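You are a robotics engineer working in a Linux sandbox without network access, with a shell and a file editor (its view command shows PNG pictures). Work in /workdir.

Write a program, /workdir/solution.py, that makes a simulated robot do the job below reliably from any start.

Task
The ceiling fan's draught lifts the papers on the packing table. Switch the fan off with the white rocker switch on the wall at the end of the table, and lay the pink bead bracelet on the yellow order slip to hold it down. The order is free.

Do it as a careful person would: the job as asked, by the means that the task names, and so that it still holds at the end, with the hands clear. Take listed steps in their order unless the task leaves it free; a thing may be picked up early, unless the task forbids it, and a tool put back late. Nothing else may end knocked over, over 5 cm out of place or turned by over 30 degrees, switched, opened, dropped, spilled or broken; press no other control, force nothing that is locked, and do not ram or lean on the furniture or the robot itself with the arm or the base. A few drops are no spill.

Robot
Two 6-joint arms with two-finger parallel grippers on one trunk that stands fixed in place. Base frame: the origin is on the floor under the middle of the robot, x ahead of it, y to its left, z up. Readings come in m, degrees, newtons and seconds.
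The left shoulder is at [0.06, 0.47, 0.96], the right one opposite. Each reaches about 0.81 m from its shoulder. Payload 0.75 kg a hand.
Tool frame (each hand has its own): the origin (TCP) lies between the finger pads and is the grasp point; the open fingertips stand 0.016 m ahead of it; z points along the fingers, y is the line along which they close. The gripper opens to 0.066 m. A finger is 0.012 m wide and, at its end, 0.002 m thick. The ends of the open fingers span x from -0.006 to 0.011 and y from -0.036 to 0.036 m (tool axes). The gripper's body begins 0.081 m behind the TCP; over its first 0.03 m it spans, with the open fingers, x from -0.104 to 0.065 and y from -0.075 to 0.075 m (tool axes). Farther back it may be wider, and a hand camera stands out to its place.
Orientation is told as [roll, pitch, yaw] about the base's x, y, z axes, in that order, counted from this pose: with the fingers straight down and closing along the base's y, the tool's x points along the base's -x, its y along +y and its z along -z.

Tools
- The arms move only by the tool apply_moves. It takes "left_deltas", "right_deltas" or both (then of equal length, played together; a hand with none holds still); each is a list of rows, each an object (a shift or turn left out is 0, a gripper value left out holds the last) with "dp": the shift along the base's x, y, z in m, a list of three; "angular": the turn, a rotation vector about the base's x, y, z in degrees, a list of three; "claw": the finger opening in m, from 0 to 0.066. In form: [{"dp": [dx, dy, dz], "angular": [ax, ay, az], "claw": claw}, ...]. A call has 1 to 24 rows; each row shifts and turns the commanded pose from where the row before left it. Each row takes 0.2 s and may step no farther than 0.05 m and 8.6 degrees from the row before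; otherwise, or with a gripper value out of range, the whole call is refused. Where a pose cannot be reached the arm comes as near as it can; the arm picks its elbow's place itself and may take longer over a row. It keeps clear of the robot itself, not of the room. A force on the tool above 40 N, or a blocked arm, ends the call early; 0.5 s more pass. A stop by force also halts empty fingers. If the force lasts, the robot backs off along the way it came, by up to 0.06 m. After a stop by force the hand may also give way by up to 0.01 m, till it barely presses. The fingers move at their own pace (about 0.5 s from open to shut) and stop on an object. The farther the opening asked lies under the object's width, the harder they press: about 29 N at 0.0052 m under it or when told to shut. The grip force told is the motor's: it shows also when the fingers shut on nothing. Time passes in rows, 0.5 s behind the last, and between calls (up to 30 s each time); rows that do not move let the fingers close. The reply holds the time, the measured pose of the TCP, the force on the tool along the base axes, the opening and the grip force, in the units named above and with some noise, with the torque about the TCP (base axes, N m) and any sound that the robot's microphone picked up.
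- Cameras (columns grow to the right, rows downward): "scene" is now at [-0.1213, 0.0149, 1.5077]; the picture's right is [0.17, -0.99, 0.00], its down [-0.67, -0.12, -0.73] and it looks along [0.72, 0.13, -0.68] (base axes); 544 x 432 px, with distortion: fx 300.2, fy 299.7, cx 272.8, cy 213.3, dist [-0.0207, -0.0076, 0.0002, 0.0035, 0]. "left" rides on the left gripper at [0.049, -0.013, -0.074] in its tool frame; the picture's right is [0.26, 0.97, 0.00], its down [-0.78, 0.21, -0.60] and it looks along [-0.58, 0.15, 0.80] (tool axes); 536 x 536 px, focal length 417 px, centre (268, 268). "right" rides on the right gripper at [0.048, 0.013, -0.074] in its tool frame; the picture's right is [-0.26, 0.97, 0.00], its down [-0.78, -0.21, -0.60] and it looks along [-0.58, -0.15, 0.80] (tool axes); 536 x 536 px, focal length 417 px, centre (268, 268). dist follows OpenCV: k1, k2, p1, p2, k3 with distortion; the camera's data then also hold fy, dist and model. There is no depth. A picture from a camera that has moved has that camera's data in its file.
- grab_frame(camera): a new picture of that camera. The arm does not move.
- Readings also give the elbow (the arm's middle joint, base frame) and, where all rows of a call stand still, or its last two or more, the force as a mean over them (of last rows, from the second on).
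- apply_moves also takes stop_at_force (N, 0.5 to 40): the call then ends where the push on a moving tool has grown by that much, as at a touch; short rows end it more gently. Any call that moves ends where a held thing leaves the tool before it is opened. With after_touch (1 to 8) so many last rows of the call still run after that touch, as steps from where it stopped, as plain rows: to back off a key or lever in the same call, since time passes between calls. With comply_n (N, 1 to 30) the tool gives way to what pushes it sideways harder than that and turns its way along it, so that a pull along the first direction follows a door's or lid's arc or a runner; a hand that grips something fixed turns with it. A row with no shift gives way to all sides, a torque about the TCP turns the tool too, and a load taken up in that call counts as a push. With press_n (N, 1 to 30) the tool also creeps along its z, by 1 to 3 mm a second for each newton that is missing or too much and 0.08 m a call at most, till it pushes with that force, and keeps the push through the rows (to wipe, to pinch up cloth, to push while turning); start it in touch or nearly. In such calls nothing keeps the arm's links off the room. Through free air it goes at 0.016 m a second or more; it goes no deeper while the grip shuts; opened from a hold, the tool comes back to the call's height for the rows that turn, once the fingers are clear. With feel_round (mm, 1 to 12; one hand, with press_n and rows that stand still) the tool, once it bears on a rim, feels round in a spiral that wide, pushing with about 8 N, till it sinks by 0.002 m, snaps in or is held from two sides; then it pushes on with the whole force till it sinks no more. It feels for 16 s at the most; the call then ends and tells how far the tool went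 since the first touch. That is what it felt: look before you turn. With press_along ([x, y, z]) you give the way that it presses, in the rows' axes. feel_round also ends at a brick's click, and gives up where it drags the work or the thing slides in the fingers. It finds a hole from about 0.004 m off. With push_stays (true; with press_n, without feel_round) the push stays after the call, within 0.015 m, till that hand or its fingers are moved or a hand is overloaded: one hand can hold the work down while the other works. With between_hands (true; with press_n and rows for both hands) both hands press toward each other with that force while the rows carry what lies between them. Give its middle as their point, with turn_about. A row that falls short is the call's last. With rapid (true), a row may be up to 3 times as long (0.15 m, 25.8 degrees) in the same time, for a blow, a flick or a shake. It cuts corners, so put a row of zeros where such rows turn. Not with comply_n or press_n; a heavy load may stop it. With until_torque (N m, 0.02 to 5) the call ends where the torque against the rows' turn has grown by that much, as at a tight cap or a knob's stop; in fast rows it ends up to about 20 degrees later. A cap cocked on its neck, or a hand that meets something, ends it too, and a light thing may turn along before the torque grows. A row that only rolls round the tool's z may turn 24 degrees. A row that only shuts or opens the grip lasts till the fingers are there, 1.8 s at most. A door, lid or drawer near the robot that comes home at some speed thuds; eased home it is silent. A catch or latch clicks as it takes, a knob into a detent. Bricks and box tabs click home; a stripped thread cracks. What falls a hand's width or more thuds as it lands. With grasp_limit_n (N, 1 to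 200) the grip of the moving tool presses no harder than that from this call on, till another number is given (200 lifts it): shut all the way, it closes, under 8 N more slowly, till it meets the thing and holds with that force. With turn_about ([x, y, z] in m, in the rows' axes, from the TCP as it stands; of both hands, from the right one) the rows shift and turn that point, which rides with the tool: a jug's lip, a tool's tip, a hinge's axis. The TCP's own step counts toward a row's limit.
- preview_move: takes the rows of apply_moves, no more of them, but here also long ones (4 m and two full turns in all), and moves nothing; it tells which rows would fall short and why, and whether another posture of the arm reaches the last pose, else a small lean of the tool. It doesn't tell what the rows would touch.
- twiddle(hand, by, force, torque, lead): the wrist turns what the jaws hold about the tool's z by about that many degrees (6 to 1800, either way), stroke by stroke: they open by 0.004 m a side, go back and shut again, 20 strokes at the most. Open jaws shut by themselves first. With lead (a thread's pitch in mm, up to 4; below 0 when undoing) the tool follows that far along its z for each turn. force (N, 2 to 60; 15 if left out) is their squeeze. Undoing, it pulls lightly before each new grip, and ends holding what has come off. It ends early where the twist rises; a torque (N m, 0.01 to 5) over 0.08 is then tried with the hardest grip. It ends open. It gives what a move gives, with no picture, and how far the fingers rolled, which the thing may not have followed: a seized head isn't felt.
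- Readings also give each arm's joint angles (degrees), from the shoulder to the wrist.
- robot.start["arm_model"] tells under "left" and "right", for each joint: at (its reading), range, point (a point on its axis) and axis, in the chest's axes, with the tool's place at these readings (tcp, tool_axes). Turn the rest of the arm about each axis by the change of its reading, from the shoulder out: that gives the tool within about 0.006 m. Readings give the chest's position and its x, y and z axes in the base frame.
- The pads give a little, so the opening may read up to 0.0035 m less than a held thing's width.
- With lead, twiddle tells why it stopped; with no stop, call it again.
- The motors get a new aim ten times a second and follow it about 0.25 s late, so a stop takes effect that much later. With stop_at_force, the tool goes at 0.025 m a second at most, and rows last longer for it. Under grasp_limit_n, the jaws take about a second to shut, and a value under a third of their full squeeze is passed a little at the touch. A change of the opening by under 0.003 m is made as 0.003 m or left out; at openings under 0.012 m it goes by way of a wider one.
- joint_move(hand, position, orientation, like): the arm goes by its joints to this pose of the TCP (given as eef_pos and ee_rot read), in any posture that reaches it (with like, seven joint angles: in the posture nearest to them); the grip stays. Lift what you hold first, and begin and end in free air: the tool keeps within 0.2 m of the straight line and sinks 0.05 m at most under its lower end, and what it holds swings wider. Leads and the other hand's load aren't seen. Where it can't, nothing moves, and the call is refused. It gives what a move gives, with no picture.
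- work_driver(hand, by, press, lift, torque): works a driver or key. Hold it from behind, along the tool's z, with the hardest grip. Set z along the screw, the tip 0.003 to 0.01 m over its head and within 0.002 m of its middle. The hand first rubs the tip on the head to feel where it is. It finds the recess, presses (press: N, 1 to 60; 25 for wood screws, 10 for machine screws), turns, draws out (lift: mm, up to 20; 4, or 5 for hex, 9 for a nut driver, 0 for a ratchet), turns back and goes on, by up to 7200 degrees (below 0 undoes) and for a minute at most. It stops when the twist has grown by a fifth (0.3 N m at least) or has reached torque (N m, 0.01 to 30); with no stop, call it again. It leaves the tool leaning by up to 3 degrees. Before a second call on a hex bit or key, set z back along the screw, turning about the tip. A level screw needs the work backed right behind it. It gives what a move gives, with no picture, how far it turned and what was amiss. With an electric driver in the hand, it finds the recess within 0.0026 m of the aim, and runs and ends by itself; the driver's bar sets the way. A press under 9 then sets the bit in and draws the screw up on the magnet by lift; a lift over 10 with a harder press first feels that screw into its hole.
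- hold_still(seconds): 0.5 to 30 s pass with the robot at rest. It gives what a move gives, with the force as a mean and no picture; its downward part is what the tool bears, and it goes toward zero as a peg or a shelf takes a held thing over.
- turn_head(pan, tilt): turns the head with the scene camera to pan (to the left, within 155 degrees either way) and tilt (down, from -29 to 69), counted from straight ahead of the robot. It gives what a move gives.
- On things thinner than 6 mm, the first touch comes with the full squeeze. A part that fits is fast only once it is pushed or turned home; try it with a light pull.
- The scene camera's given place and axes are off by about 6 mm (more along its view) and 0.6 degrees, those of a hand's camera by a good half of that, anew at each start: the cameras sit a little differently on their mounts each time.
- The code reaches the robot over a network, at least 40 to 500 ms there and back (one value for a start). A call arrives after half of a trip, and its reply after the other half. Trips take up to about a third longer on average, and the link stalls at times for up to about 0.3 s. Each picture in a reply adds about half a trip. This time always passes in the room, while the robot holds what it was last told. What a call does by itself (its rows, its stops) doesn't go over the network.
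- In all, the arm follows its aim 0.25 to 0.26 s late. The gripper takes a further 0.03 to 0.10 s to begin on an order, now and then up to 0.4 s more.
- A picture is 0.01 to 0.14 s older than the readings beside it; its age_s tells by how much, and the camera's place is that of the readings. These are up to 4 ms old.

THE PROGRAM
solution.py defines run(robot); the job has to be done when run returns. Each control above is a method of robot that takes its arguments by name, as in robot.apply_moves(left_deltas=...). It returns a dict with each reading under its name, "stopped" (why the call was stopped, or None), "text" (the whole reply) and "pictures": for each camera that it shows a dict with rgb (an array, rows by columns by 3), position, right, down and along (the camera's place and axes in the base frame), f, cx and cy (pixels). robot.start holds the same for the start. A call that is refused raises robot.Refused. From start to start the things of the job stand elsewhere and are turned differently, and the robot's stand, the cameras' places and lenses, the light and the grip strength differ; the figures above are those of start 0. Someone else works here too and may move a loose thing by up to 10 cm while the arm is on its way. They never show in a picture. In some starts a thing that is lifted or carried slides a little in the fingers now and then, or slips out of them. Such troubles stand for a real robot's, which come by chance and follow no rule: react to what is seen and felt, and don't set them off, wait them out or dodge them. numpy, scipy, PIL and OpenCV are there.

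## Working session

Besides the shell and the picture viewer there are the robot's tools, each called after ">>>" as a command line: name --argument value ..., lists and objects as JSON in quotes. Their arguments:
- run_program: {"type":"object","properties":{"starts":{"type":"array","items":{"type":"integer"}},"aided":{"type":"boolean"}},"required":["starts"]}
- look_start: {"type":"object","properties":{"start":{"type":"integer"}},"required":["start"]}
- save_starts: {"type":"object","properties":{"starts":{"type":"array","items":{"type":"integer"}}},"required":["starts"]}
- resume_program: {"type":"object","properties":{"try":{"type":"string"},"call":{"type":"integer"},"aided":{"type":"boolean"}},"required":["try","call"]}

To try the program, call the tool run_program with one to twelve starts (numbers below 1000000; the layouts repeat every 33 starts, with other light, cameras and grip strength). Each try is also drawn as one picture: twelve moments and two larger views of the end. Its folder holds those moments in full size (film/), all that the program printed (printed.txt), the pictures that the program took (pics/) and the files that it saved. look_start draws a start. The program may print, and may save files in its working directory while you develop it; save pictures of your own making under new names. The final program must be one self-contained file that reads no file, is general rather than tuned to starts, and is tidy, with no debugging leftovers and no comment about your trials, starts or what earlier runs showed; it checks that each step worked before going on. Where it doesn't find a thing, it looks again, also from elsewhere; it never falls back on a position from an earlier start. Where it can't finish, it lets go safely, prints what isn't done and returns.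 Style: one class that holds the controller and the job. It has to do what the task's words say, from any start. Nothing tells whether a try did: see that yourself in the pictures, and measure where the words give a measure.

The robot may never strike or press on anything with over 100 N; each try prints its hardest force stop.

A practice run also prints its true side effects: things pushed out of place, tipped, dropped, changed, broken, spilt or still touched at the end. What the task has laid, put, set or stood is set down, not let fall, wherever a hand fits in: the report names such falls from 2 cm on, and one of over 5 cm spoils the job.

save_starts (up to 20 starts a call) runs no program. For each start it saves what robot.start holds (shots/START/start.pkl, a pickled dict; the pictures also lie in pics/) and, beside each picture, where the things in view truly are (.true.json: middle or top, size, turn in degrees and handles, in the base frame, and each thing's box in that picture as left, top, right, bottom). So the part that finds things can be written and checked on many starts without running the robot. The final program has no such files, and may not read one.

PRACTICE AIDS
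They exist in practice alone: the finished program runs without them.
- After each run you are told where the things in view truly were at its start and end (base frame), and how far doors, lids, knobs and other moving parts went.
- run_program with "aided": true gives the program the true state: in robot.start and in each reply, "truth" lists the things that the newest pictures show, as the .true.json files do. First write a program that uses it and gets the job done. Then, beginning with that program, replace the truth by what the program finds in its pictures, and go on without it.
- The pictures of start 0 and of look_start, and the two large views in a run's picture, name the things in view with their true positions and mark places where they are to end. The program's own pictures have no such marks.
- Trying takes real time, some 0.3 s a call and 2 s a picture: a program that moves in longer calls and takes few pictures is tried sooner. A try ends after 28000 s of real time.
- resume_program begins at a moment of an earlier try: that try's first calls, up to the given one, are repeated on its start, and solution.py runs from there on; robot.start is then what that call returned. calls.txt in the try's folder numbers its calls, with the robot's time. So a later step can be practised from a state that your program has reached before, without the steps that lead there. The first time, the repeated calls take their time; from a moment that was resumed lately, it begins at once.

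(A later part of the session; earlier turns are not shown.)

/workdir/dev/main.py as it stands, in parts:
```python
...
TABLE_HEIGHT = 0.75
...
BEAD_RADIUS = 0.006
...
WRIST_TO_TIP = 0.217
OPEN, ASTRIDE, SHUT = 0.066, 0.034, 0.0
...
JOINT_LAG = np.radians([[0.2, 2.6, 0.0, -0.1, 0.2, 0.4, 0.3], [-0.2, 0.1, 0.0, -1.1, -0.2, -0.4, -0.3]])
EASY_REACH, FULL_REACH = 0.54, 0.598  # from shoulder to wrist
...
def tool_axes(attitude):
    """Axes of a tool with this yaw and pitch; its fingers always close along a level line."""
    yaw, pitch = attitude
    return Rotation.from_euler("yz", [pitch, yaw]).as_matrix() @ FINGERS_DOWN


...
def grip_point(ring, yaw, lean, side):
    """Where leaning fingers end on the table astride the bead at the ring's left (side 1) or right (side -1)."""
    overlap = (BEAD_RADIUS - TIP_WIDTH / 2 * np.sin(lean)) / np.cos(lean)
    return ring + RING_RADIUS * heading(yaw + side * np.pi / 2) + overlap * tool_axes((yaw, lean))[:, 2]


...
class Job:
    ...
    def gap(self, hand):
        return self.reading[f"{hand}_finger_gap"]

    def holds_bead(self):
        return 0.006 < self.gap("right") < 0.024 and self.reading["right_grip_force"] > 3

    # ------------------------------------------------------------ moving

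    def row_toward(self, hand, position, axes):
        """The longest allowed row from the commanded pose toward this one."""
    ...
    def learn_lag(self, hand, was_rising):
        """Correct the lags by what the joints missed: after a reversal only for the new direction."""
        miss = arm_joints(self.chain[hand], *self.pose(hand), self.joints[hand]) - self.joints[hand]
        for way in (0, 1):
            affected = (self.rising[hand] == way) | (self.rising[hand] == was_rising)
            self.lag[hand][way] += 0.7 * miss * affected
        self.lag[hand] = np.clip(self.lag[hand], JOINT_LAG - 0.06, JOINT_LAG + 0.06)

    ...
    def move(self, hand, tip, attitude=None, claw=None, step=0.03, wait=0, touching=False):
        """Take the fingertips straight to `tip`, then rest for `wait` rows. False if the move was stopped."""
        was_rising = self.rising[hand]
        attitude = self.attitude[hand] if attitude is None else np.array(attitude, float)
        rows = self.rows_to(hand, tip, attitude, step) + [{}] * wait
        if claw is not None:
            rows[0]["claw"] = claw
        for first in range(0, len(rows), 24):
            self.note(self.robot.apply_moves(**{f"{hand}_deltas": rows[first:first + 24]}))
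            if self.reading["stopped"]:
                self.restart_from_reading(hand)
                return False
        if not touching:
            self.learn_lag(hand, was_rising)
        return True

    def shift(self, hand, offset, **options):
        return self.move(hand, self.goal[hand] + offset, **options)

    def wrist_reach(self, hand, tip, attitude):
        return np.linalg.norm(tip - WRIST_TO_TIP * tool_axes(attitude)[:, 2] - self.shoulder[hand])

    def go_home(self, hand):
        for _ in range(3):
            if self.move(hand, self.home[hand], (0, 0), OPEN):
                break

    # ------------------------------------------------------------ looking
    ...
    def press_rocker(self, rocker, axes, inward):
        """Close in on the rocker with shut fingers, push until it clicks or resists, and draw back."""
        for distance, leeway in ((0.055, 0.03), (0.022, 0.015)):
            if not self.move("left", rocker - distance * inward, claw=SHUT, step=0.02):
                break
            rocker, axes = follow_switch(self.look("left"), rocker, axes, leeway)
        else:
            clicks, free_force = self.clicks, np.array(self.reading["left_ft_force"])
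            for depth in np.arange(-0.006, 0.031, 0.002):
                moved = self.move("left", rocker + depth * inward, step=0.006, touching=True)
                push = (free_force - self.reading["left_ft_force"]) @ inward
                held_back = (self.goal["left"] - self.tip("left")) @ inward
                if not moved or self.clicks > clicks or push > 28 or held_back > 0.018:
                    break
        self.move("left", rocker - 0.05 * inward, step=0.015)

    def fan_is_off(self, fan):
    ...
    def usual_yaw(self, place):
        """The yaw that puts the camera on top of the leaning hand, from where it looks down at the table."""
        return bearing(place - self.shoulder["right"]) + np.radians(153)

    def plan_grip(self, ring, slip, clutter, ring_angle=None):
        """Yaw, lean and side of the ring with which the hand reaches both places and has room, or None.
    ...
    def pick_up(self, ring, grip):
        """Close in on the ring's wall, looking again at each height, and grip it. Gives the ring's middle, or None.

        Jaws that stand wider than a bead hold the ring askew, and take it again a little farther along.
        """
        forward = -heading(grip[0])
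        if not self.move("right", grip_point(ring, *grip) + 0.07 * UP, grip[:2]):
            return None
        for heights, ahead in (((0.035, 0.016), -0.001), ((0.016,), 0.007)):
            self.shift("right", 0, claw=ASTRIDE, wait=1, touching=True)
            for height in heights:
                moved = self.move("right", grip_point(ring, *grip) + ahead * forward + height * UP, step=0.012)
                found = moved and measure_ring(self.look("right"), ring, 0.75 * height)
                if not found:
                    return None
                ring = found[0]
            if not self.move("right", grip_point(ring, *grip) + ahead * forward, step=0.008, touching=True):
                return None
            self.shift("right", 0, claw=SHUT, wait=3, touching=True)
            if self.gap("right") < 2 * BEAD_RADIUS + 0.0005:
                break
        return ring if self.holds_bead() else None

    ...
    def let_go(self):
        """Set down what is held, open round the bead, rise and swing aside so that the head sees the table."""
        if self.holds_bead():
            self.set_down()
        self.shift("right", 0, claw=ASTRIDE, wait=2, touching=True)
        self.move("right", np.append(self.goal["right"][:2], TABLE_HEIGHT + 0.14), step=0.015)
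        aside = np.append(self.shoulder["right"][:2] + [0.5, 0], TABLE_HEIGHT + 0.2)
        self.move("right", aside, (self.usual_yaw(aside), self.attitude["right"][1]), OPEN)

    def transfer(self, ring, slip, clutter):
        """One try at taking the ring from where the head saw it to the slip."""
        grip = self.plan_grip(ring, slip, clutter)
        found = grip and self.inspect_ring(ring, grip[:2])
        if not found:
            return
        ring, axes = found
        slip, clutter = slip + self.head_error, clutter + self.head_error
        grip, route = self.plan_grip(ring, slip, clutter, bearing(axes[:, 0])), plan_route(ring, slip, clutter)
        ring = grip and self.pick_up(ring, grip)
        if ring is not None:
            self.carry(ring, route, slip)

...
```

```bash
cd /workdir && cut -c1-170 runs/012_start69/trace.txt | sed -n '1,42p;62,140p'; python3 - <<'E'
import pickle,glob,numpy as np
for f in sorted(glob.glob('runs/01[0-2]*/log.pkl')):
    L=pickle.load(open(f,'rb'))
    print(f, {k:(v*1000).round(1).tolist() for k,v in L[-1][4].items()})
E
```

```text
   pic 0 scene
FIND_SWITCH ([ 710.4  419.7 1191. ] 0.667)
   pic 1 scene
FIND_FAN (slice(190, 222, None) slice(298, 347, None))
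   pic 2 scene
DIMMING 0.007
   pic 3 scene
   pic 4 scene
DIMMING 0.083
Not done: the fan is not switched off.
   pic 5 right
   pic 6 scene
FIND_RING ([432. -62. 756.] 0.959)
FIND_SLIP ([ 646. -169.  750.] 2.374 0.901)
PLAN_GRIP (3.502 0.628 1)
   r 21.5 [ 393.3 -158.2  942. ] err [-30.1 -81.9  46. ] F5 g 0.0659 0.0 ([0.436, -0.057, 0.756], 0, 136.0)
   r 23.8 [417.8 -81.1 890.5] err [-5.6 -4.8 -5.5] F6 g 0.0659 0.1 ([0.436, -0.057, 0.756], 0, 136.0)
   r 25.1 [421.7 -78.9 834.8] err [-1.6 -2.6 -1.2] F6 g 0.0659 0.0 ([0.436, -0.057, 0.756], 0, 136.0)
   pic 7 right
FIND_RING ([450. -80. 756.] 0.697)
FIT_RING ([450.5 -78.3 748.1] up[-2.3  2.8]yaw44 1.000)
PLAN_GRIP (3.653 0.628 1)
PLAN_ROUTE ([47.9 25.4 -0. ] [91.5 76.6 -0. ])
   r 27.3 [ 464.  -104.6  813.5] err [-3.6 -0.3 -1.5] F6 g 0.0659 0.1 ([0.436, -0.057, 0.756], 0, 136.0)
   r 28.7 [ 466.1 -104.5  813.4] err [-1.6 -0.3 -1.7] F5 g 0.0339 0.0 ([0.436, -0.057, 0.756], 0, 136.0)
   r 30.3 [ 464.  -104.1  777.8] err [-2.8  0.6 -2.2] F5 g 0.0339 0.1 ([0.436, -0.057, 0.756], 0, 136.0)
   pic 8 right
FIND_RING ([452.5 -74.3 748.1] 0.608)
FIT_RING ([452.5 -73.1 745.5] up[-1.   1.2]yaw44 0.625)
   r 32.2 [467.4 -95.8 758.8] err [-1.4  3.7  0.4] F13 g 0.0339 0.1 ([0.436, -0.057, 0.756], 0, 136.0)
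   pic 9 right
FIND_RING ([454.5 -71.1 745.5] 0.546)
FIT_RING ([453.8 -72.  746.5] up[-2.2  0.2]yaw44 0.464)
   r 34.1 [468.9 -94.6 750.7] err [-1.   3.8  7.3] F25 g 0.0341 0.1 ([0.436, -0.057, 0.756], 0, 136.0)
   r 36.1 [471.5 -94.7 750.8] err [1.5 3.7 7.3] F17 g 0.0163 32.5 ([0.432, -0.055, 0.757], 1, 142.0)
   r 37.7 [467.6 -89.8 750.5] err [-2.4  8.7  7. ] F15 g 0.0342 0.0 ([0.432, -0.056, 0.756], 0, 142.0)
   r 39.1 [476.4 -97.9 758. ] err [-0.5 -3.4 -1.5] F9 g 0.0344 0.1 ([0.432, -0.056, 0.756], 0, 142.0)
   pic 10 right
FIND_RING ([449.8 -70.  746.5] 0.526)
FIT_RING ([447.8 -69.6 745.7] up[-2.   1.2]yaw50 0.369)
   r 41.3 [473.2 -92.5 750.4] err [ 2.2 -0.4  7.8] F14 g 0.0349 1.8 ([0.432, -0.056, 0.756], 0, 142.0)
   r 43.3 [473.8 -91.8 750.7] err [2.9 0.4 8.1] F13 g 0.0126 32.8 ([0.436, -0.052, 0.756], 0, 129.0)
   r 66.8 [ 568.  -479.7  938.9] err [  8.1  -9.7 -11.1] F12 g 0.0658 0.1 ([0.551, 0.052, 0.756], 0, 110.0)
   pic 12 scene
FIND_RING ([544.  46. 756.] 0.932)
FIND_SLIP ([ 646. -169.  750.] 2.374 0.901)
PLAN_GRIP (3.488 0.628 1)
   r 72.0 [530.6  28.6 919.1] err [-4.6 -3.2 23.1] F25 g 0.0658 0.0 ([0.551, 0.052, 0.756], 0, 110.0)
   r 73.5 [534.8  39.  894.5] err [-0.3  7.2 58.5] F7 g 0.0658 0.1 ([0.551, 0.052, 0.756], 0, 110.0)
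   pic 13 right
FIND_RING ([554.  30. 756.] 0.672)
FIT_RING ([556.   30.9 742. ] up[-0.3  2.8]yaw19 1.000)
PLAN_GRIP (3.208 0.628 1)
PLAN_ROUTE ([ -80.6 -156.8   -0. ] [ -34.7 -253.5   -0. ])
   r 75.9 [550.1   3.9 815.1] err [-10.1   3.8   6.1] F24 g 0.0658 0.1 ([0.551, 0.052, 0.756], 0, 110.0)
   r 77.3 [555.7  -1.  819. ] err [-4.5 -1.1 10. ] F3 g 0.0338 0.1 ([0.551, 0.052, 0.756], 0, 110.0)
   r 78.9 [558.2   0.6 797.4] err [-1.1  0.5 23.5] F6 g 0.0338 0.1 ([0.501, -0.009, 0.756], 0, 110.0)
   pic 14 right
FIND_RING ([502.  -27.1 742. ] 0.382)
FIT_RING ([505.2 -26.3 746.9] up[9.2 4. ]yaw20 0.452)
PICK_UP None
   r 81.1 [558.6   0.3 796.4] err [-0.6  0.2 22.4] F15 g 0.0338 0.1 ([0.499, -0.011, 0.756], 0, 110.0)
   r 83.7 [558.2  -5.  883.2] err [-1.  -5.  -6.8] F16 g 0.0338 0.1 ([0.499, -0.011, 0.756], 0, 110.0)
   r 87.9 [ 570.6 -478.2  990.7] err [10.7 -8.2 40.7] F16 g 0.0658 0.1 ([0.499, -0.011, 0.756], 0, 110.0)
   pic 15 scene
FIND_RING ([492. -16. 756.] 0.942)
FIND_SLIP ([ 646. -169.  750.] 2.374 0.902)
PLAN_GRIP (2.957 0.419 1)
   r 93.2 [490.1 -26.6 895.3] err [-3.8  0.1 -0.7] F7 g 0.0658 0.1 ([0.499, -0.011, 0.756], 0, 110.0)
   r 94.6 [490.6 -23.4 843.6] err [-3.2  3.4  7.6] F8 g 0.0658 0.0 ([0.499, -0.011, 0.756], 0, 110.0)
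   pic 16 right
FIND_RING ([500. -30. 756.] 0.768)
FIT_RING ([500.7 -29.2 747.7] up[-0.4  1.9]yaw20 1.000)
PLAN_GRIP (3.220 0.471 1)
PLAN_ROUTE ([ -24.3 -116.8   -0. ] [  37.3 -178.    -0. ])
   r 97.1 [498.5 -59.3 795.7] err [ -6.5   0.6 -18.3] F25 g 0.0658 0.0 ([0.499, -0.011, 0.756], 0, 110.0)
   r 98.5 [503.9 -59.5 807.2] err [-1.1  0.4 -6.7] F17 g 0.0338 0.2 ([0.499, -0.011, 0.756], 0, 110.0)
   r 100.1 [507.6 -57.1 799.4] err [ 3.6  2.9 20.4] F6 g 0.0338 0.0 ([0.499, -0.011, 0.756], 0, 110.0)
   pic 17 right
FIND_RING ([504.7 -27.2 747.7] 0.581)
FIT_RING ([505.5 -27.5 746.3] up[1.  2.8]yaw19 0.708)
   r 102.0 [504.6 -61.3 756.1] err [-4.3 -3.  -2.4] F18 g 0.0338 0.2 ([0.499, -0.011, 0.756], 0, 110.0)
   pic 18 right
FIND_RING ([507.5 -25.5 746.3] 0.557)
FIT_RING ([507.2 -25.2 745.8] up[0.9 2.4]yaw19 0.476)
   r 104.2 [508.8 -57.1 748.1] err [-1.7 -1.1  6.1] F20 g 0.0339 0.8 ([0.499, -0.011, 0.756], 0, 110.0)
   r 106.2 [510.4 -56.1 747.9] err [-0.1 -0.1  5.9] F18 g 0.016 32.7 ([0.496, -0.01, 0.757], 1, 115.0)
   r 107.8 [509.7 -54.5 748.2] err [-0.8  1.5  6.1] F10 g 0.0338 0.0 ([0.496, -0.01, 0.756], 0, 115.0)
   r 109.2 [513.5 -60.2 753. ] err [-5.  -4.8 -5. ] F10 g 0.0339 0.0 ([0.496, -0.01, 0.756], 0, 115.0)
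   pic 19 right
FIND_RING ([503.2 -23.2 745.8] 0.503)
FIT_RING ([503.  -23.8 746.1] up[0.9 2.4]yaw24 0.405)
   r 111.4 [519.  -55.  754.5] err [ 4.7 -1.1 12.2] F7 g 0.0339 0.1 ([0.496, -0.01, 0.756], 0, 115.0)
   r 113.4 [518.8 -55.1 754.1] err [ 4.5 -1.1 11.8] F8 g 0.0107 32.8 ([0.509, -0.009, 0.759], 4, 94.0)
PICK_UP [503.  -23.8 746.1]
   r 115.2 [513.5 -60.  770.1] err [-5.3 -4.9 -9.1] F8 g 0.0107 33.0 ([0.506, -0.015, 0.773], 2, 95.0)
   r 117.4 [ 497.7 -173.1  772.5] err [-0.8 -3.7 -6.7] F18 g 0.0107 32.8 ([0.485, -0.129, 0.776], 3, 101.0)
   r 119.4 [ 562.8 -230.4  802.5] err [ 7.5  3.  23.3] F6 g 0.0107 32.4 ([0.557, -0.187, 0.807], 3, 93.0)
   r 121.6 [ 667.  -213.7  785.5] err [-0.9  0.8  6.3] F26 g 0.0107 32.7 ([0.665, -0.173, 0.786], 4, 90.0)
   pic 20 right
FIND_RING ([ 667.8 -183.3  777.3] 0.468)
FIT_RING ([ 669.1 -182.   772.8] up[ 8.  -6.9]yaw90 0.315)
FIND_SLIP ([ 654.7 -178.2  740.1] 2.339 0.353)
   r 123.4 [ 648.1 -215.7  764. ] err [ -4.6  -6.  -15.1] F29 g 0.0107 33.1 ([0.646, -0.175, 0.764], 6, 89.0)
   pic 21 right
FIND_RING ([ 647.9 -184.3  750.6] 0.514)
FIT_RING ([ 649.5 -184.4  749.6] up[ 8.7 -6.3]yaw90 0.339)
FIND_SLIP ([ 656.7 -178.2  740.1] 2.339 0.508)
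   r 125.3 [ 651.8 -215.   768.9] err [ -3.4  -5.3 -10.3] F11 g 0.0107 32.6 ([0.65, -0.174, 0.768], 5, 89.0)
   pic 22 right
FIND_RING ([ 653.4 -181.7  754.4] 0.430)
FIT_RING ([ 653.2 -183.3  756.6] up[ 7.9 -3.2]yaw89 0.298)
FIND_SLIP ([ 656.7 -178.2  740.1] 2.339 0.539)
   r 127.2 [ 652.5 -213.7  771.3] err [-2.8 -3.8 -7.9] F13 g 0.0107 32.2 ([0.651, -0.172, 0.771], 5, 90.0)
   pic 23 right
FIND_RING ([ 653.8 -182.   759. ] 0.522)
FIT_RING ([ 655.  -182.8  757.2] up[ 8.7 -9.2]yaw91 0.333)
FIND_SLIP ([ 654.7 -178.2  740.1] 2.339 0.524)
   r 129.7 [ 651.1 -208.1  783.8] err [-1.1  1.2  4.7] F7 g 0.0 25.7 ([0.647, -0.157, 0.757], 0, 86.0) !!stopped in row 2 (right hand): the held thing left the tool; the 
CARRY None
   r 131.2 [ 645.  -203.5  782. ] err [-6.1  4.6 -1.8] F17 g 0.0339 0.1 ([0.647, -0.157, 0.757], 0, 86.0)
runs/010_start10/log.pkl {'left': [-0.6, -3.3, -3.3], 'right': [0.9, 2.0, -1.5]}
runs/010_start11/log.pkl {'left': [-5.2, -1.5, -1.1], 'right': [2.3, 1.9, -4.5]}
runs/010_start12/log.pkl {'left': [0.0, 0.0, 0.0], 'right': [1.9, -2.3, -3.8]}
runs/010_start13/log.pkl {'left': [0.0, 0.0, 0.0], 'right': [1.7, -0.5, -0.2]}
runs/010_start14/log.pkl {'left': [-3.9, -0.6, -4.0], 'right': [-0.1, 0.4, -4.5]}
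runs/010_start15/log.pkl {'left': [-4.5, -0.5, 1.5], 'right': [-4.4, -0.3, 5.2]}
runs/010_start16/log.pkl {'left': [0.0, 0.0, 0.0], 'right': [-1.2, -5.5, 5.1]}
runs/010_start17/log.pkl {'left': [7.7, -1.4, 0.2], 'right': [1.9, 1.6, -3.3]}
runs/010_start18/log.pkl {'left': [2.6, -3.4, -4.8], 'right': [6.3, -2.7, -2.7]}
runs/010_start19/log.pkl {'left': [0.0, 0.0, 0.0], 'right': [3.6, 0.6, 3.0]}
runs/010_start8/log.pkl {'left': [0.0, 0.0, 0.0], 'right': [6.3, 1.0, -6.3]}
runs/010_start9/log.pkl {'left': [-1.0, -2.9, 6.6], 'right': [-0.5, 1.0, 2.1]}
runs/011_start14/log.pkl {'left': [-3.8, -0.4, -4.1], 'right': [-0.3, 0.7, -4.1]}
runs/011_start33/log.pkl {'left': [-2.1, 0.5, 2.1], 'right': [1.4, -2.2, -0.9]}
runs/011_start35/log.pkl {'left': [2.1, 0.9, 3.8], 'right': [-2.6, -0.8, -0.8]}
runs/011_start39/log.pkl {'left': [-5.1, 2.8, -0.3], 'right': [-3.6, -0.9, 3.3]}
runs/011_start43/log.pkl {'left': [3.8, -0.6, -2.0], 'right': [-1.9, -1.9, 1.0]}
runs/011_start46/log.pkl {'left': [2.0, 0.5, 7.8], 'right': [1.8, 1.2, 2.1]}
runs/011_start49/log.pkl {'left': [-2.0, -0.3, -4.5], 'right': [-2.1, 1.6, 2.2]}
runs/011_start8/log.pkl {'left': [7.5, -6.0, -10.5], 'right': [5.8, 1.4, -5.5]}
runs/012_start66/log.pkl {'right': [-0.1, -0.2, 2.6]}
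runs/012_start67/log.pkl {'right': [-6.2, 0.5, -0.5]}
runs/012_start68/log.pkl {'right': [-1.2, -0.4, -0.9]}
runs/012_start69/log.pkl {'right': [-2.6, -3.5, 4.2]}
runs/012_start70/log.pkl {'right': [-0.7, -2.2, -0.5]}
runs/012_start71/log.pkl {'right': [3.9, 0.8, 1.2]}
runs/012_start72/log.pkl {'right': [4.2, 2.5, -3.5]}
runs/012_start73/log.pkl {'right': [1.5, -2.9, 4.7]}
```

```bash
cd /workdir && ls runs/012_start69; sed -n '28,45p' runs/012_start69/calls.txt | cut -c1-420; python3 - <<'E'
import pickle
L=pickle.load(open('runs/012_start69/log.pkl','rb'))
for i in (11,13,14): print(i,{k:v for k,v in L[i][2].items() if k!='truth' and not k.startswith('left')})
E
```

```text
calls.txt
film
film.png
log.pkl
pics
printed.txt
solution.py
trace.txt
28 41.3 s apply_moves
29 43.3 s apply_moves
30 45.1 s apply_moves
31 46.7 s apply_moves
32 48.5 s apply_moves
33 49.9 s apply_moves
34 50.1 s grab_frame
35 51.4 s apply_moves
36 52.6 s apply_moves
37 53.8 s apply_moves
38 54.8 s apply_moves
39 56.0 s apply_moves
40 57.2 s apply_moves
41 59.5 s apply_moves
42 62.4 s apply_moves
43 66.8 s apply_moves
44 67.1 s grab_frame
45 72.0 s apply_moves
11 {'stopped': None, 't': 49.9, 'right_eef_pos': [0.5688, 0.0127, 0.7882], 'right_ee_rot': [0.1, 36.2, -161.9], 'right_ft_force': [-19.7, -24.9, 3.2], 'right_wrist_torque': [0.16, -0.26, 0.13], 'right_finger_gap': 0.0107, 'right_grip_force': 32.5, 'right_joint angles': [48.4, 70.2, 0.0, 30.7, -23.3, 49.3, -139.1], 'right_elbow': [0.2611, -0.2441, 1.006], 'right hand out of reach, approached as far as the arm can': 'row 3 (row 3: joint 2 at its end (1 is at the shoulder); short by 0.006 m and 0.0 degrees)', "right joints allow a turn about the tool's z of": [310.0, -30.0], 'chest position': [-0.0001, 0.0, 0.9599], 'chest axes': [[1.0, 0.0, 0.0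], [0.0, 1.0, 0.0], [0.0, 0.0, 1.0]], 'head pan, tilt': [-8.0, 46.0]}
13 {'stopped': None, 't': 73.5, 'right_eef_pos': [0.5229, 0.0337, 0.9057], 'right_ee_rot': [-5.3, 40.9, -163.0], 'right_ft_force': [3.2, 2.9, 6.1], 'right_wrist_torque': [-0.23, 0.29, -0.14], 'right_finger_gap': 0.0658, 'right_grip_force': 0.1, 'right_joint angles': [52.5, 50.3, 0.0, 49.3, -25.2, 45.5, -134.4], 'right_elbow': [0.224, -0.2569, 1.1058], "right joints allow a turn about the tool's z of": [310.0, -40.0], 'chest position': [-0.0001, 0.0, 0.9599], 'chest axes': [[1.0, 0.0, 0.0], [0.0, 1.0, 0.0], [0.0, 0.0, 1.0]], 'head pan, tilt': [-8.0, 46.0]}
14 {'stopped': None, 't': 78.9, 'right_eef_pos': [0.5458, -0.0006, 0.8093], 'right_ee_rot': [-3.2, 37.8, -178.8], 'right_ft_force': [2.2, 3.5, 4.9], 'right_wrist_torque': [-0.23, 0.23, -0.25], 'right_finger_gap': 0.0338, 'right_grip_force': 0.1, 'right_joint angles': [51.4, 62.5, 0.0, 42.7, -33.9, 51.2, -114.9], 'right_elbow': [0.2432, -0.2409, 1.0459], "right joints allow a turn about the tool's z of": [290.0, -60.0], 'chest position': [-0.0001, 0.0, 0.9599], 'chest axes': [[1.0, 0.0, 0.0], [0.0, 1.0, 0.0], [0.0, 0.0, 1.0]], 'head pan, tilt': [-8.0, 46.0]}
```

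```bash
cd /workdir && cp dev/main.py dev/main_v12.py && python3 - <<'E'
s=open('dev/main.py').read()
def rep(a,b):
    global s
    assert s.count(a)==1,(s.count(a),a)
    s=s.replace(a,b)
rep('''        return 0.006 < self.gap("right") < 0.024 and self.reading["right_grip_force"] > 3
''','''        return 0.006 < self.gap("right") < 0.024 and self.reading["right_grip_force"] > 3

    def fell_short(self):
        return "out of reach" in self.reading["text"]
''')
rep('''        if not touching:
            self.learn_lag(hand, was_rising)
        return True
''','''        if not (touching or self.fell_short()):
            self.learn_lag(hand, was_rising)
        return True
''')
rep('''    def wrist_reach(self, hand, tip, attitude):
        return np.linalg.norm(tip - WRIST_TO_TIP * tool_axes(attitude)[:, 2] - self.shoulder[hand])

    def go_home(self, hand):
        for _ in range(3):
            if self.move(hand, self.home[hand], (0, 0), OPEN):
                break
''','''    def withdraw(self, hand, tip, **options):
        """A move away from things, taken up again after a stop: at long reach, friction can pass for a force."""
        return any(self.move(hand, tip, **options) for _ in range(3))

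    def go_home(self, hand):
        self.withdraw(hand, self.home[hand], attitude=(0, 0), claw=OPEN)

    def wrist_reach(self, hand, tip, attitude):
        return np.linalg.norm(tip - WRIST_TO_TIP * tool_axes(attitude)[:, 2] - self.shoulder[hand])
''')
rep('''        self.move("left", rocker - 0.05 * inward, step=0.015)
''','''        self.withdraw("left", rocker - 0.05 * inward, step=0.015)
''')
rep('''        Jaws that stand wider than a bead hold the ring askew, and take it again a little farther along.
''','''        Jaws that stand wider than a bead hold the ring askew. If the arm has reach to spare, they take it
        again a little farther along.
''')
rep('''            if not self.move("right", grip_point(ring, *grip) + ahead * forward, step=0.008, touching=True):
                return None
            self.shift("right", 0, claw=SHUT, wait=3, touching=True)
            if self.gap("right") < 2 * BEAD_RADIUS + 0.0005:
                break
''','''            tip = grip_point(ring, *grip) + ahead * forward
            if not self.move("right", tip, step=0.008, touching=True) or self.fell_short():
                return None
            self.shift("right", 0, claw=SHUT, wait=3, touching=True)
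            seated = self.gap("right") < 2 * BEAD_RADIUS + 0.0005
            if seated or self.wrist_reach("right", tip, grip[:2]) > FULL_REACH - 0.016:
                break
''')
rep('''        self.shift("right", 0, claw=ASTRIDE, wait=2, touching=True)
        self.move("right", np.append(self.goal["right"][:2], TABLE_HEIGHT + 0.14), step=0.015)
        aside = np.append(self.shoulder["right"][:2] + [0.5, 0], TABLE_HEIGHT + 0.2)
        self.move("right", aside, (self.usual_yaw(aside), self.attitude["right"][1]), OPEN)
''','''        self.withdraw("right", self.goal["right"], claw=ASTRIDE, wait=2, touching=True)
        self.withdraw("right", np.append(self.goal["right"][:2], TABLE_HEIGHT + 0.14), step=0.015)
        aside = np.append(self.shoulder["right"][:2] + [0.5, 0], TABLE_HEIGHT + 0.2)
        self.withdraw("right", aside, attitude=(self.usual_yaw(aside), self.attitude["right"][1]), claw=OPEN)
''')
rep('''        grip = self.plan_grip(ring, slip, clutter)
        found = grip and''','''        self.lag["right"] = JOINT_LAG.copy()
        grip = self.plan_grip(ring, slip, clutter)
        found = grip and''')
open('dev/main.py','w').write(s)
E
awk 'length>120{print FILENAME": "FNR": "length}' dev/main.py; python3 -m pyflakes dev/main.py 2>/dev/null; cat dev/main.py dev/spy.py > solution.py
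```

```text
dev/main.py: 421: 121
dev/main.py: 585: 122
```

>>> run_program --starts '[74,75,76,77,78,79,80,81,82,83,84,85]' --aided true

```text
start 74: the program ran to its end; ended at 75 s after 53 calls; force stops 0; side effects: none; picture: runs/013_start74/film.png
truly, at the start (base frame, m): fan wall switch middle [0.63, 0.418, 1.2], slid to -0.0 (shut 0.0, open 0.002); bead bracelet middle [0.39, -0.051, 0.756], turned -136.0 degrees; order slip middle [0.583, -0.166, 0.75], turned -45.0 degrees; hall door middle [0.263, 0.829, 0.999], turned to 0.0 degrees (shut 0.0, open 100.0)
truly, at the end (base frame, m): fan wall switch middle [0.63, 0.418, 1.2], slid to -0.0 (shut 0.0, open 0.002); bead bracelet middle [0.582, -0.172, 0.757], turned -144.0 degrees; order slip middle [0.583, -0.167, 0.75], turned -45.0 degrees; hall door middle [0.263, 0.829, 0.999], turned to 0.0 degrees (shut 0.0, open 100.0)
truly, parts that move: fan wall switch slides from 0 (shut) to 2 (open) mm: -0 at the start, -0 to 1.1 on the way, -0 at the end; hall door turns from 0 (shut) to 100 (open) degrees: 0 at the start, 0 to 0 on the way, 0 at the end; eyelet press lever turns from 0 (shut) to 50 (open) degrees: -0 at the start, -0 to -0 on the way, -0 at the end; eyelet press ram slides from 0 (shut) to 55 (open) mm: -0 at the start, -0 to -0 on the way, -0 at the end; seal embosser handle turns from 0 (shut) to 18 (open) degrees: -0 at the start, -0 to -0 on the way, -0 at the end
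Fmax 29 picks 1 | !!heard: click DIMMING 0.578 The fan is off. The bracelet lies on the slip.

start 75: the program ran to its end; ended at 75 s after 53 calls; force stops 0; side effects: none; picture: runs/013_start75/film.png
truly, at the start (base frame, m): fan wall switch middle [0.701, 0.348, 1.2], slid to -0.0 (shut 0.0, open 0.002); bead bracelet middle [0.463, -0.103, 0.756], turned 164.0 degrees; order slip middle [0.654, -0.237, 0.75], turned -45.0 degrees; hall door middle [0.333, 0.759, 0.999], turned to 0.0 degrees (shut 0.0, open 100.0)
truly, at the end (base frame, m): fan wall switch middle [0.701, 0.348, 1.2], slid to -0.0 (shut 0.0, open 0.002); bead bracelet middle [0.649, -0.242, 0.757], turned 145.0 degrees; order slip middle [0.654, -0.237, 0.75], turned -45.0 degrees; hall door middle [0.333, 0.759, 0.999], turned to 0.0 degrees (shut 0.0, open 100.0)
truly, parts that move: fan wall switch slides from 0 (shut) to 2 (open) mm: -0 at the start, -0 to 1.1 on the way, -0 at the end; hall door turns from 0 (shut) to 100 (open) degrees: 0 at the start, 0 to 0 on the way, 0 at the end; eyelet press lever turns from 0 (shut) to 50 (open) degrees: -0 at the start, -0 to -0 on the way, -0 at the end; eyelet press ram slides from 0 (shut) to 55 (open) mm: -0 at the start, -0 to -0 on the way, -0 at the end; bracelet drawer slides from 0 (shut) to 392 (open) mm: 0 at the start, 0 to 0 on the way, 0 at the end; seal embosser handle turns from 0 (shut) to 18 (open) degrees: -0 at the start, -0 to -0 on the way, -0 at the end
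Fmax 30 picks 1 | !!heard: click DIMMING 0.449 The fan is off. The bracelet lies on the slip.

start 76: the program ran to its end; ended at 102 s after 65 calls; force stops 0; side effects: none; picture: runs/013_start76/film.png
truly, at the start (base frame, m): fan wall switch middle [0.701, 0.348, 1.2], slid to -0.0 (shut 0.0, open 0.002); bead bracelet middle [0.479, -0.095, 0.756], turned 52.0 degrees; order slip middle [0.654, -0.237, 0.75], turned -45.0 degrees; hall door middle [0.333, 0.759, 0.999], turned to 0.0 degrees (shut 0.0, open 100.0)
truly, at the end (base frame, m): fan wall switch middle [0.701, 0.348, 1.2], slid to -0.0 (shut 0.0, open 0.002); bead bracelet middle [0.65, -0.24, 0.757], turned 27.0 degrees; order slip middle [0.654, -0.237, 0.75], turned -45.0 degrees; hall door middle [0.333, 0.759, 0.999], turned to 0.0 degrees (shut 0.0, open 100.0)
truly, parts that move: fan wall switch slides from 0 (shut) to 2 (open) mm: -0 at the start, -0 to 1.4 on the way, -0 at the end; hall door turns from 0 (shut) to 100 (open) degrees: 0 at the start, 0 to 0 on the way, 0 at the end; eyelet press lever turns from 0 (shut) to 50 (open) degrees: -0 at the start, -0 to -0 on the way, -0 at the end; eyelet press ram slides from 0 (shut) to 55 (open) mm: -0 at the start, -0 to -0 on the way, -0 at the end; bracelet drawer slides from 0 (shut) to 392 (open) mm: 0 at the start, 0 to 0 on the way, 0 at the end; seal embosser handle turns from 0 (shut) to 18 (open) degrees: -0 at the start, -0 to -0 on the way, -0 at the end
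Fmax 31 picks 2 | !!heard: click DIMMING 0.560 The fan is off. The bracelet lies on the slip.

start 77: the program ran to its end; ended at 81 s after 54 calls; force stops 0; side effects: none; picture: runs/013_start77/film.png
truly, at the start (base frame, m): fan wall switch middle [0.595, 0.383, 1.2], slid to -0.0 (shut 0.0, open 0.002); bead bracelet middle [0.395, -0.04, 0.756], turned -93.0 degrees; order slip middle [0.548, -0.202, 0.75], turned -45.0 degrees; hall door middle [0.227, 0.794, 0.999], turned to 0.0 degrees (shut 0.0, open 100.0); gift box middle [0.613, 0.156, 1.235], turned -45.0 degrees
truly, at the end (base frame, m): fan wall switch middle [0.595, 0.383, 1.2], slid to -0.0 (shut 0.0, open 0.002); bead bracelet middle [0.546, -0.207, 0.757], turned -86.0 degrees; order slip middle [0.548, -0.202, 0.75], turned -45.0 degrees; hall door middle [0.227, 0.794, 0.999], turned to 0.0 degrees (shut 0.0, open 100.0); gift box middle [0.613, 0.156, 1.235], turned -45.0 degrees
truly, parts that move: fan wall switch slides from 0 (shut) to 2 (open) mm: -0 at the start, -0 to 2 on the way, -0 at the end; hall door turns from 0 (shut) to 100 (open) degrees: 0 at the start, 0 to 0 on the way, 0 at the end; eyelet press lever turns from 0 (shut) to 50 (open) degrees: -0 at the start, -0 to -0 on the way, -0 at the end; eyelet press ram slides from 0 (shut) to 55 (open) mm: -0 at the start, -0 to -0 on the way, -0 at the end; seal embosser handle turns from 0 (shut) to 18 (open) degrees: -0 at the start, -0 to -0 on the way, -0 at the end
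Fmax 22 picks 1 | !!heard: click DIMMING 0.466 The fan is off. The bracelet lies on the slip.

start 78: the program ran to its end; ended at 82 s after 59 calls; force stops 0; side effects: none; picture: runs/013_start78/film.png
truly, at the start (base frame, m): fan wall switch middle [0.701, 0.348, 1.2], slid to -0.0 (shut 0.0, open 0.002); bead bracelet middle [0.46, -0.091, 0.756], turned 97.0 degrees; order slip middle [0.654, -0.237, 0.75], turned -45.0 degrees; hall door middle [0.333, 0.759, 0.999], turned to 0.0 degrees (shut 0.0, open 100.0)
truly, at the end (base frame, m): fan wall switch middle [0.701, 0.348, 1.2], slid to -0.0 (shut 0.0, open 0.002); bead bracelet middle [0.65, -0.238, 0.757], turned 77.0 degrees; order slip middle [0.654, -0.237, 0.75], turned -45.0 degrees; hall door middle [0.333, 0.759, 0.999], turned to 0.0 degrees (shut 0.0, open 100.0)
truly, parts that move: fan wall switch slides from 0 (shut) to 2 (open) mm: -0 at the start, -0 to 1.5 on the way, -0 at the end; hall door turns from 0 (shut) to 100 (open) degrees: 0 at the start, 0 to 0 on the way, 0 at the end; eyelet press lever turns from 0 (shut) to 50 (open) degrees: -0 at the start, -0 to -0 on the way, -0 at the end; eyelet press ram slides from 0 (shut) to 55 (open) mm: -0 at the start, -0 to -0 on the way, -0 at the end; bracelet drawer slides from 0 (shut) to 392 (open) mm: 0 at the start, 0 to 0 on the way, 0 at the end; seal embosser handle turns from 0 (shut) to 18 (open) degrees: -0 at the start, -0 to -0 on the way, -0 at the end
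Fmax 31 picks 1 | !!heard: click DIMMING 0.504 The fan is off. The bracelet lies on the slip.

start 79: the program ran to its end; ended at 85 s after 53 calls; force stops 0; side effects: none; picture: runs/013_start79/film.png
truly, at the start (base frame, m): fan wall switch middle [0.666, 0.383, 1.2], slid to -0.0 (shut 0.0, open 0.002); bead bracelet middle [0.494, 0.012, 0.756], turned -8.0 degrees; order slip middle [0.619, -0.202, 0.75], turned -45.0 degrees; hall door middle [0.298, 0.794, 0.999], turned to 0.0 degrees (shut 0.0, open 100.0)
truly, at the end (base frame, m): fan wall switch middle [0.666, 0.383, 1.2], slid to -0.0 (shut 0.0, open 0.002); bead bracelet middle [0.615, -0.205, 0.757], turned -29.0 degrees; order slip middle [0.616, -0.202, 0.75], turned -45.0 degrees; hall door middle [0.298, 0.794, 0.999], turned to 0.0 degrees (shut 0.0, open 100.0)
truly, parts that move: fan wall switch slides from 0 (shut) to 2 (open) mm: -0 at the start, -0 to 1.4 on the way, -0 at the end; hall door turns from 0 (shut) to 100 (open) degrees: 0 at the start, 0 to 0 on the way, 0 at the end; eyelet press lever turns from 0 (shut) to 50 (open) degrees: -0 at the start, -0 to -0 on the way, -0 at the end; eyelet press ram slides from 0 (shut) to 55 (open) mm: -0 at the start, -0 to -0 on the way, -0 at the end; seal embosser handle turns from 0 (shut) to 18 (open) degrees: -0 at the start, -0 to -0 on the way, -0 at the end
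Fmax 31 picks 1 | !!heard: click DIMMING 0.508 The fan is off. The bracelet lies on the slip.

start 80: the program ran to its end; ended at 114 s after 68 calls; force stops 0; side effects: none; picture: runs/013_start80/film.png
truly, at the start (base frame, m): fan wall switch middle [0.701, 0.348, 1.2], slid to -0.0 (shut 0.0, open 0.002); bead bracelet middle [0.471, -0.146, 0.756], turned 109.0 degrees; order slip middle [0.654, -0.237, 0.75], turned -45.0 degrees; hall door middle [0.333, 0.759, 0.999], turned to 0.0 degrees (shut 0.0, open 100.0)
truly, at the end (base frame, m): fan wall switch middle [0.701, 0.348, 1.2], slid to -0.0 (shut 0.0, open 0.002); bead bracelet middle [0.653, -0.242, 0.757], turned 145.0 degrees; order slip middle [0.656, -0.237, 0.75], turned -45.0 degrees; hall door middle [0.333, 0.759, 0.999], turned to 0.0 degrees (shut 0.0, open 100.0)
truly, parts that move: fan wall switch slides from 0 (shut) to 2 (open) mm: -0 at the start, -0 to 1.7 on the way, -0 at the end; hall door turns from 0 (shut) to 100 (open) degrees: 0 at the start, 0 to 0 on the way, 0 at the end; eyelet press lever turns from 0 (shut) to 50 (open) degrees: -0 at the start, -0 to -0 on the way, -0 at the end; eyelet press ram slides from 0 (shut) to 55 (open) mm: -0 at the start, -0 to -0 on the way, -0 at the end; bracelet drawer slides from 0 (shut) to 392 (open) mm: 0 at the start, 0 to 0 on the way, 0 at the end; seal embosser handle turns from 0 (shut) to 18 (open) degrees: -0 at the start, -0 to -0 on the way, -0 at the end
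Fmax 28 picks 2 | !!heard: click DIMMING 0.410 The fan is off. The bracelet lies on the slip.

start 81: the program ran to its end; ended at 91 s after 59 calls; force stops 0; side effects: none; picture: runs/013_start81/film.png
truly, at the start (base frame, m): fan wall switch middle [0.63, 0.348, 1.2], slid to -0.0 (shut 0.0, open 0.002); bead bracelet middle [0.446, -0.06, 0.756], turned -123.0 degrees; order slip middle [0.583, -0.237, 0.75], turned -45.0 degrees; hall door middle [0.263, 0.759, 0.999], turned to 0.0 degrees (shut 0.0, open 100.0)
truly, at the end (base frame, m): fan wall switch middle [0.63, 0.348, 1.2], slid to -0.0 (shut 0.0, open 0.002); bead bracelet middle [0.58, -0.238, 0.757], turned -152.0 degrees; order slip middle [0.584, -0.237, 0.75], turned -45.0 degrees; hall door middle [0.263, 0.759, 0.999], turned to 0.0 degrees (shut 0.0, open 100.0)
truly, parts that move: fan wall switch slides from 0 (shut) to 2 (open) mm: -0 at the start, -0 to 1.4 on the way, -0 at the end; hall door turns from 0 (shut) to 100 (open) degrees: 0 at the start, 0 to 0 on the way, 0 at the end; eyelet press lever turns from 0 (shut) to 50 (open) degrees: -0 at the start, -0 to -0 on the way, -0 at the end; eyelet press ram slides from 0 (shut) to 55 (open) mm: -0 at the start, -0 to -0 on the way, -0 at the end; seal embosser handle turns from 0 (shut) to 18 (open) degrees: -0 at the start, -0 to -0 on the way, -0 at the end
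Fmax 28 picks 1 | !!heard: click DIMMING 0.456 The fan is off. The bracelet lies on the slip.

start 82: the program ran to its end; ended at 83 s after 56 calls; force stops 0; side effects: none; picture: runs/013_start82/film.png
truly, at the start (base frame, m): fan wall switch middle [0.63, 0.418, 1.2], slid to -0.0 (shut 0.0, open 0.002); bead bracelet middle [0.472, 0.045, 0.756], turned 37.0 degrees; order slip middle [0.583, -0.166, 0.75], turned -45.0 degrees; hall door middle [0.263, 0.829, 0.999], turned to 0.0 degrees (shut 0.0, open 100.0)
truly, at the end (base frame, m): fan wall switch middle [0.63, 0.418, 1.2], slid to -0.0 (shut 0.0, open 0.002); bead bracelet middle [0.585, -0.168, 0.757], turned 33.0 degrees; order slip middle [0.583, -0.167, 0.75], turned -45.0 degrees; hall door middle [0.263, 0.829, 0.999], turned to 0.0 degrees (shut 0.0, open 100.0)
truly, parts that move: fan wall switch slides from 0 (shut) to 2 (open) mm: -0 at the start, -0 to 1.5 on the way, -0 at the end; hall door turns from 0 (shut) to 100 (open) degrees: 0 at the start, 0 to 0 on the way, 0 at the end; eyelet press lever turns from 0 (shut) to 50 (open) degrees: -0 at the start, -0 to -0 on the way, -0 at the end; eyelet press ram slides from 0 (shut) to 55 (open) mm: -0 at the start, -0 to -0 on the way, -0 at the end; seal embosser handle turns from 0 (shut) to 18 (open) degrees: -0 at the start, -0 to -0 on the way, -0 at the end
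Fmax 33 picks 1 | !!heard: click DIMMING 0.448 The fan is off. The bracelet lies on the slip.

start 83: the program ran to its end; ended at 76 s after 53 calls; force stops 0; side effects: none; picture: runs/013_start83/film.png
truly, at the start (base frame, m): fan wall switch middle [0.63, 0.348, 1.2], slid to -0.0 (shut 0.0, open 0.002); bead bracelet middle [0.396, -0.072, 0.756], turned -135.0 degrees; order slip middle [0.583, -0.237, 0.75], turned -45.0 degrees; hall door middle [0.263, 0.759, 0.999], turned to 0.0 degrees (shut 0.0, open 100.0)
truly, at the end (base frame, m): fan wall switch middle [0.63, 0.348, 1.2], slid to -0.0 (shut 0.0, open 0.002); bead bracelet middle [0.584, -0.24, 0.757], turned -148.0 degrees; order slip middle [0.583, -0.236, 0.75], turned -45.0 degrees; hall door middle [0.263, 0.759, 0.999], turned to 0.0 degrees (shut 0.0, open 100.0)
truly, parts that move: fan wall switch slides from 0 (shut) to 2 (open) mm: -0 at the start, -0 to 1.6 on the way, -0 at the end; hall door turns from 0 (shut) to 100 (open) degrees: 0 at the start, 0 to 0 on the way, 0 at the end; eyelet press lever turns from 0 (shut) to 50 (open) degrees: -0 at the start, -0 to -0 on the way, -0 at the end; eyelet press ram slides from 0 (shut) to 55 (open) mm: -0 at the start, -0 to -0 on the way, -0 at the end; seal embosser handle turns from 0 (shut) to 18 (open) degrees: -0 at the start, -0 to -0 on the way, -0 at the end
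Fmax 23 picks 1 | !!heard: click DIMMING 0.610 The fan is off. The bracelet lies on the slip.

start 84: the program ran to its end; ended at 108 s after 58 calls; force stops 0; side effects: none; picture: runs/013_start84/film.png
truly, at the start (base frame, m): fan wall switch middle [0.63, 0.348, 1.2], slid to -0.0 (shut 0.0, open 0.002); bead bracelet middle [0.44, -0.105, 0.756], turned 46.0 degrees; order slip middle [0.583, -0.237, 0.75], turned -45.0 degrees; hall door middle [0.263, 0.759, 0.999], turned to 0.0 degrees (shut 0.0, open 100.0)
truly, at the end (base frame, m): fan wall switch middle [0.63, 0.348, 1.2], slid to -0.0 (shut 0.0, open 0.002); bead bracelet middle [0.581, -0.241, 0.757], turned 28.0 degrees; order slip middle [0.583, -0.237, 0.75], turned -45.0 degrees; hall door middle [0.263, 0.759, 0.999], turned to 0.0 degrees (shut 0.0, open 100.0)
truly, parts that move: fan wall switch slides from 0 (shut) to 2 (open) mm: -0 at the start, -0 to 2.1 on the way, -0 at the end; hall door turns from 0 (shut) to 100 (open) degrees: 0 at the start, 0 to 0 on the way, 0 at the end; eyelet press lever turns from 0 (shut) to 50 (open) degrees: -0 at the start, -0 to -0 on the way, -0 at the end; eyelet press ram slides from 0 (shut) to 55 (open) mm: -0 at the start, -0 to -0 on the way, -0 at the end; seal embosser handle turns from 0 (shut) to 18 (open) degrees: -0 at the start, -0 to -0 on the way, -0 at the end
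Fmax 22 picks 1 | !!heard: click DIMMING 0.532 The fan is off. The bracelet lies on the slip.

start 85: the program ran to its end; ended at 88 s after 57 calls; force stops 0; side effects: none; picture: runs/013_start85/film.png
truly, at the start (base frame, m): fan wall switch middle [0.701, 0.348, 1.2], slid to -0.0 (shut 0.0, open 0.002); bead bracelet middle [0.472, -0.12, 0.756], turned 170.0 degrees; order slip middle [0.654, -0.237, 0.75], turned -45.0 degrees; hall door middle [0.333, 0.759, 0.999], turned to 0.0 degrees (shut 0.0, open 100.0)
truly, at the end (base frame, m): fan wall switch middle [0.701, 0.348, 1.2], slid to -0.0 (shut 0.0, open 0.002); bead bracelet middle [0.649, -0.243, 0.757], turned 140.0 degrees; order slip middle [0.654, -0.237, 0.75], turned -45.0 degrees; hall door middle [0.333, 0.759, 0.999], turned to 0.0 degrees (shut 0.0, open 100.0)
truly, parts that move: fan wall switch slides from 0 (shut) to 2 (open) mm: -0 at the start, -0 to 1.5 on the way, -0 at the end; hall door turns from 0 (shut) to 100 (open) degrees: 0 at the start, 0 to 0 on the way, 0 at the end; eyelet press lever turns from 0 (shut) to 50 (open) degrees: -0 at the start, -0 to -0 on the way, -0 at the end; eyelet press ram slides from 0 (shut) to 55 (open) mm: -0 at the start, -0 to -0 on the way, -0 at the end; bracelet drawer slides from 0 (shut) to 392 (open) mm: 0 at the start, 0 to 0 on the way, 0 at the end; seal embosser handle turns from 0 (shut) to 18 (open) degrees: -0 at the start, -0 to -0 on the way, -0 at the end
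Fmax 31 picks 1 | !!heard: click DIMMING 0.474 The fan is off. The bracelet lies on the slip.
```

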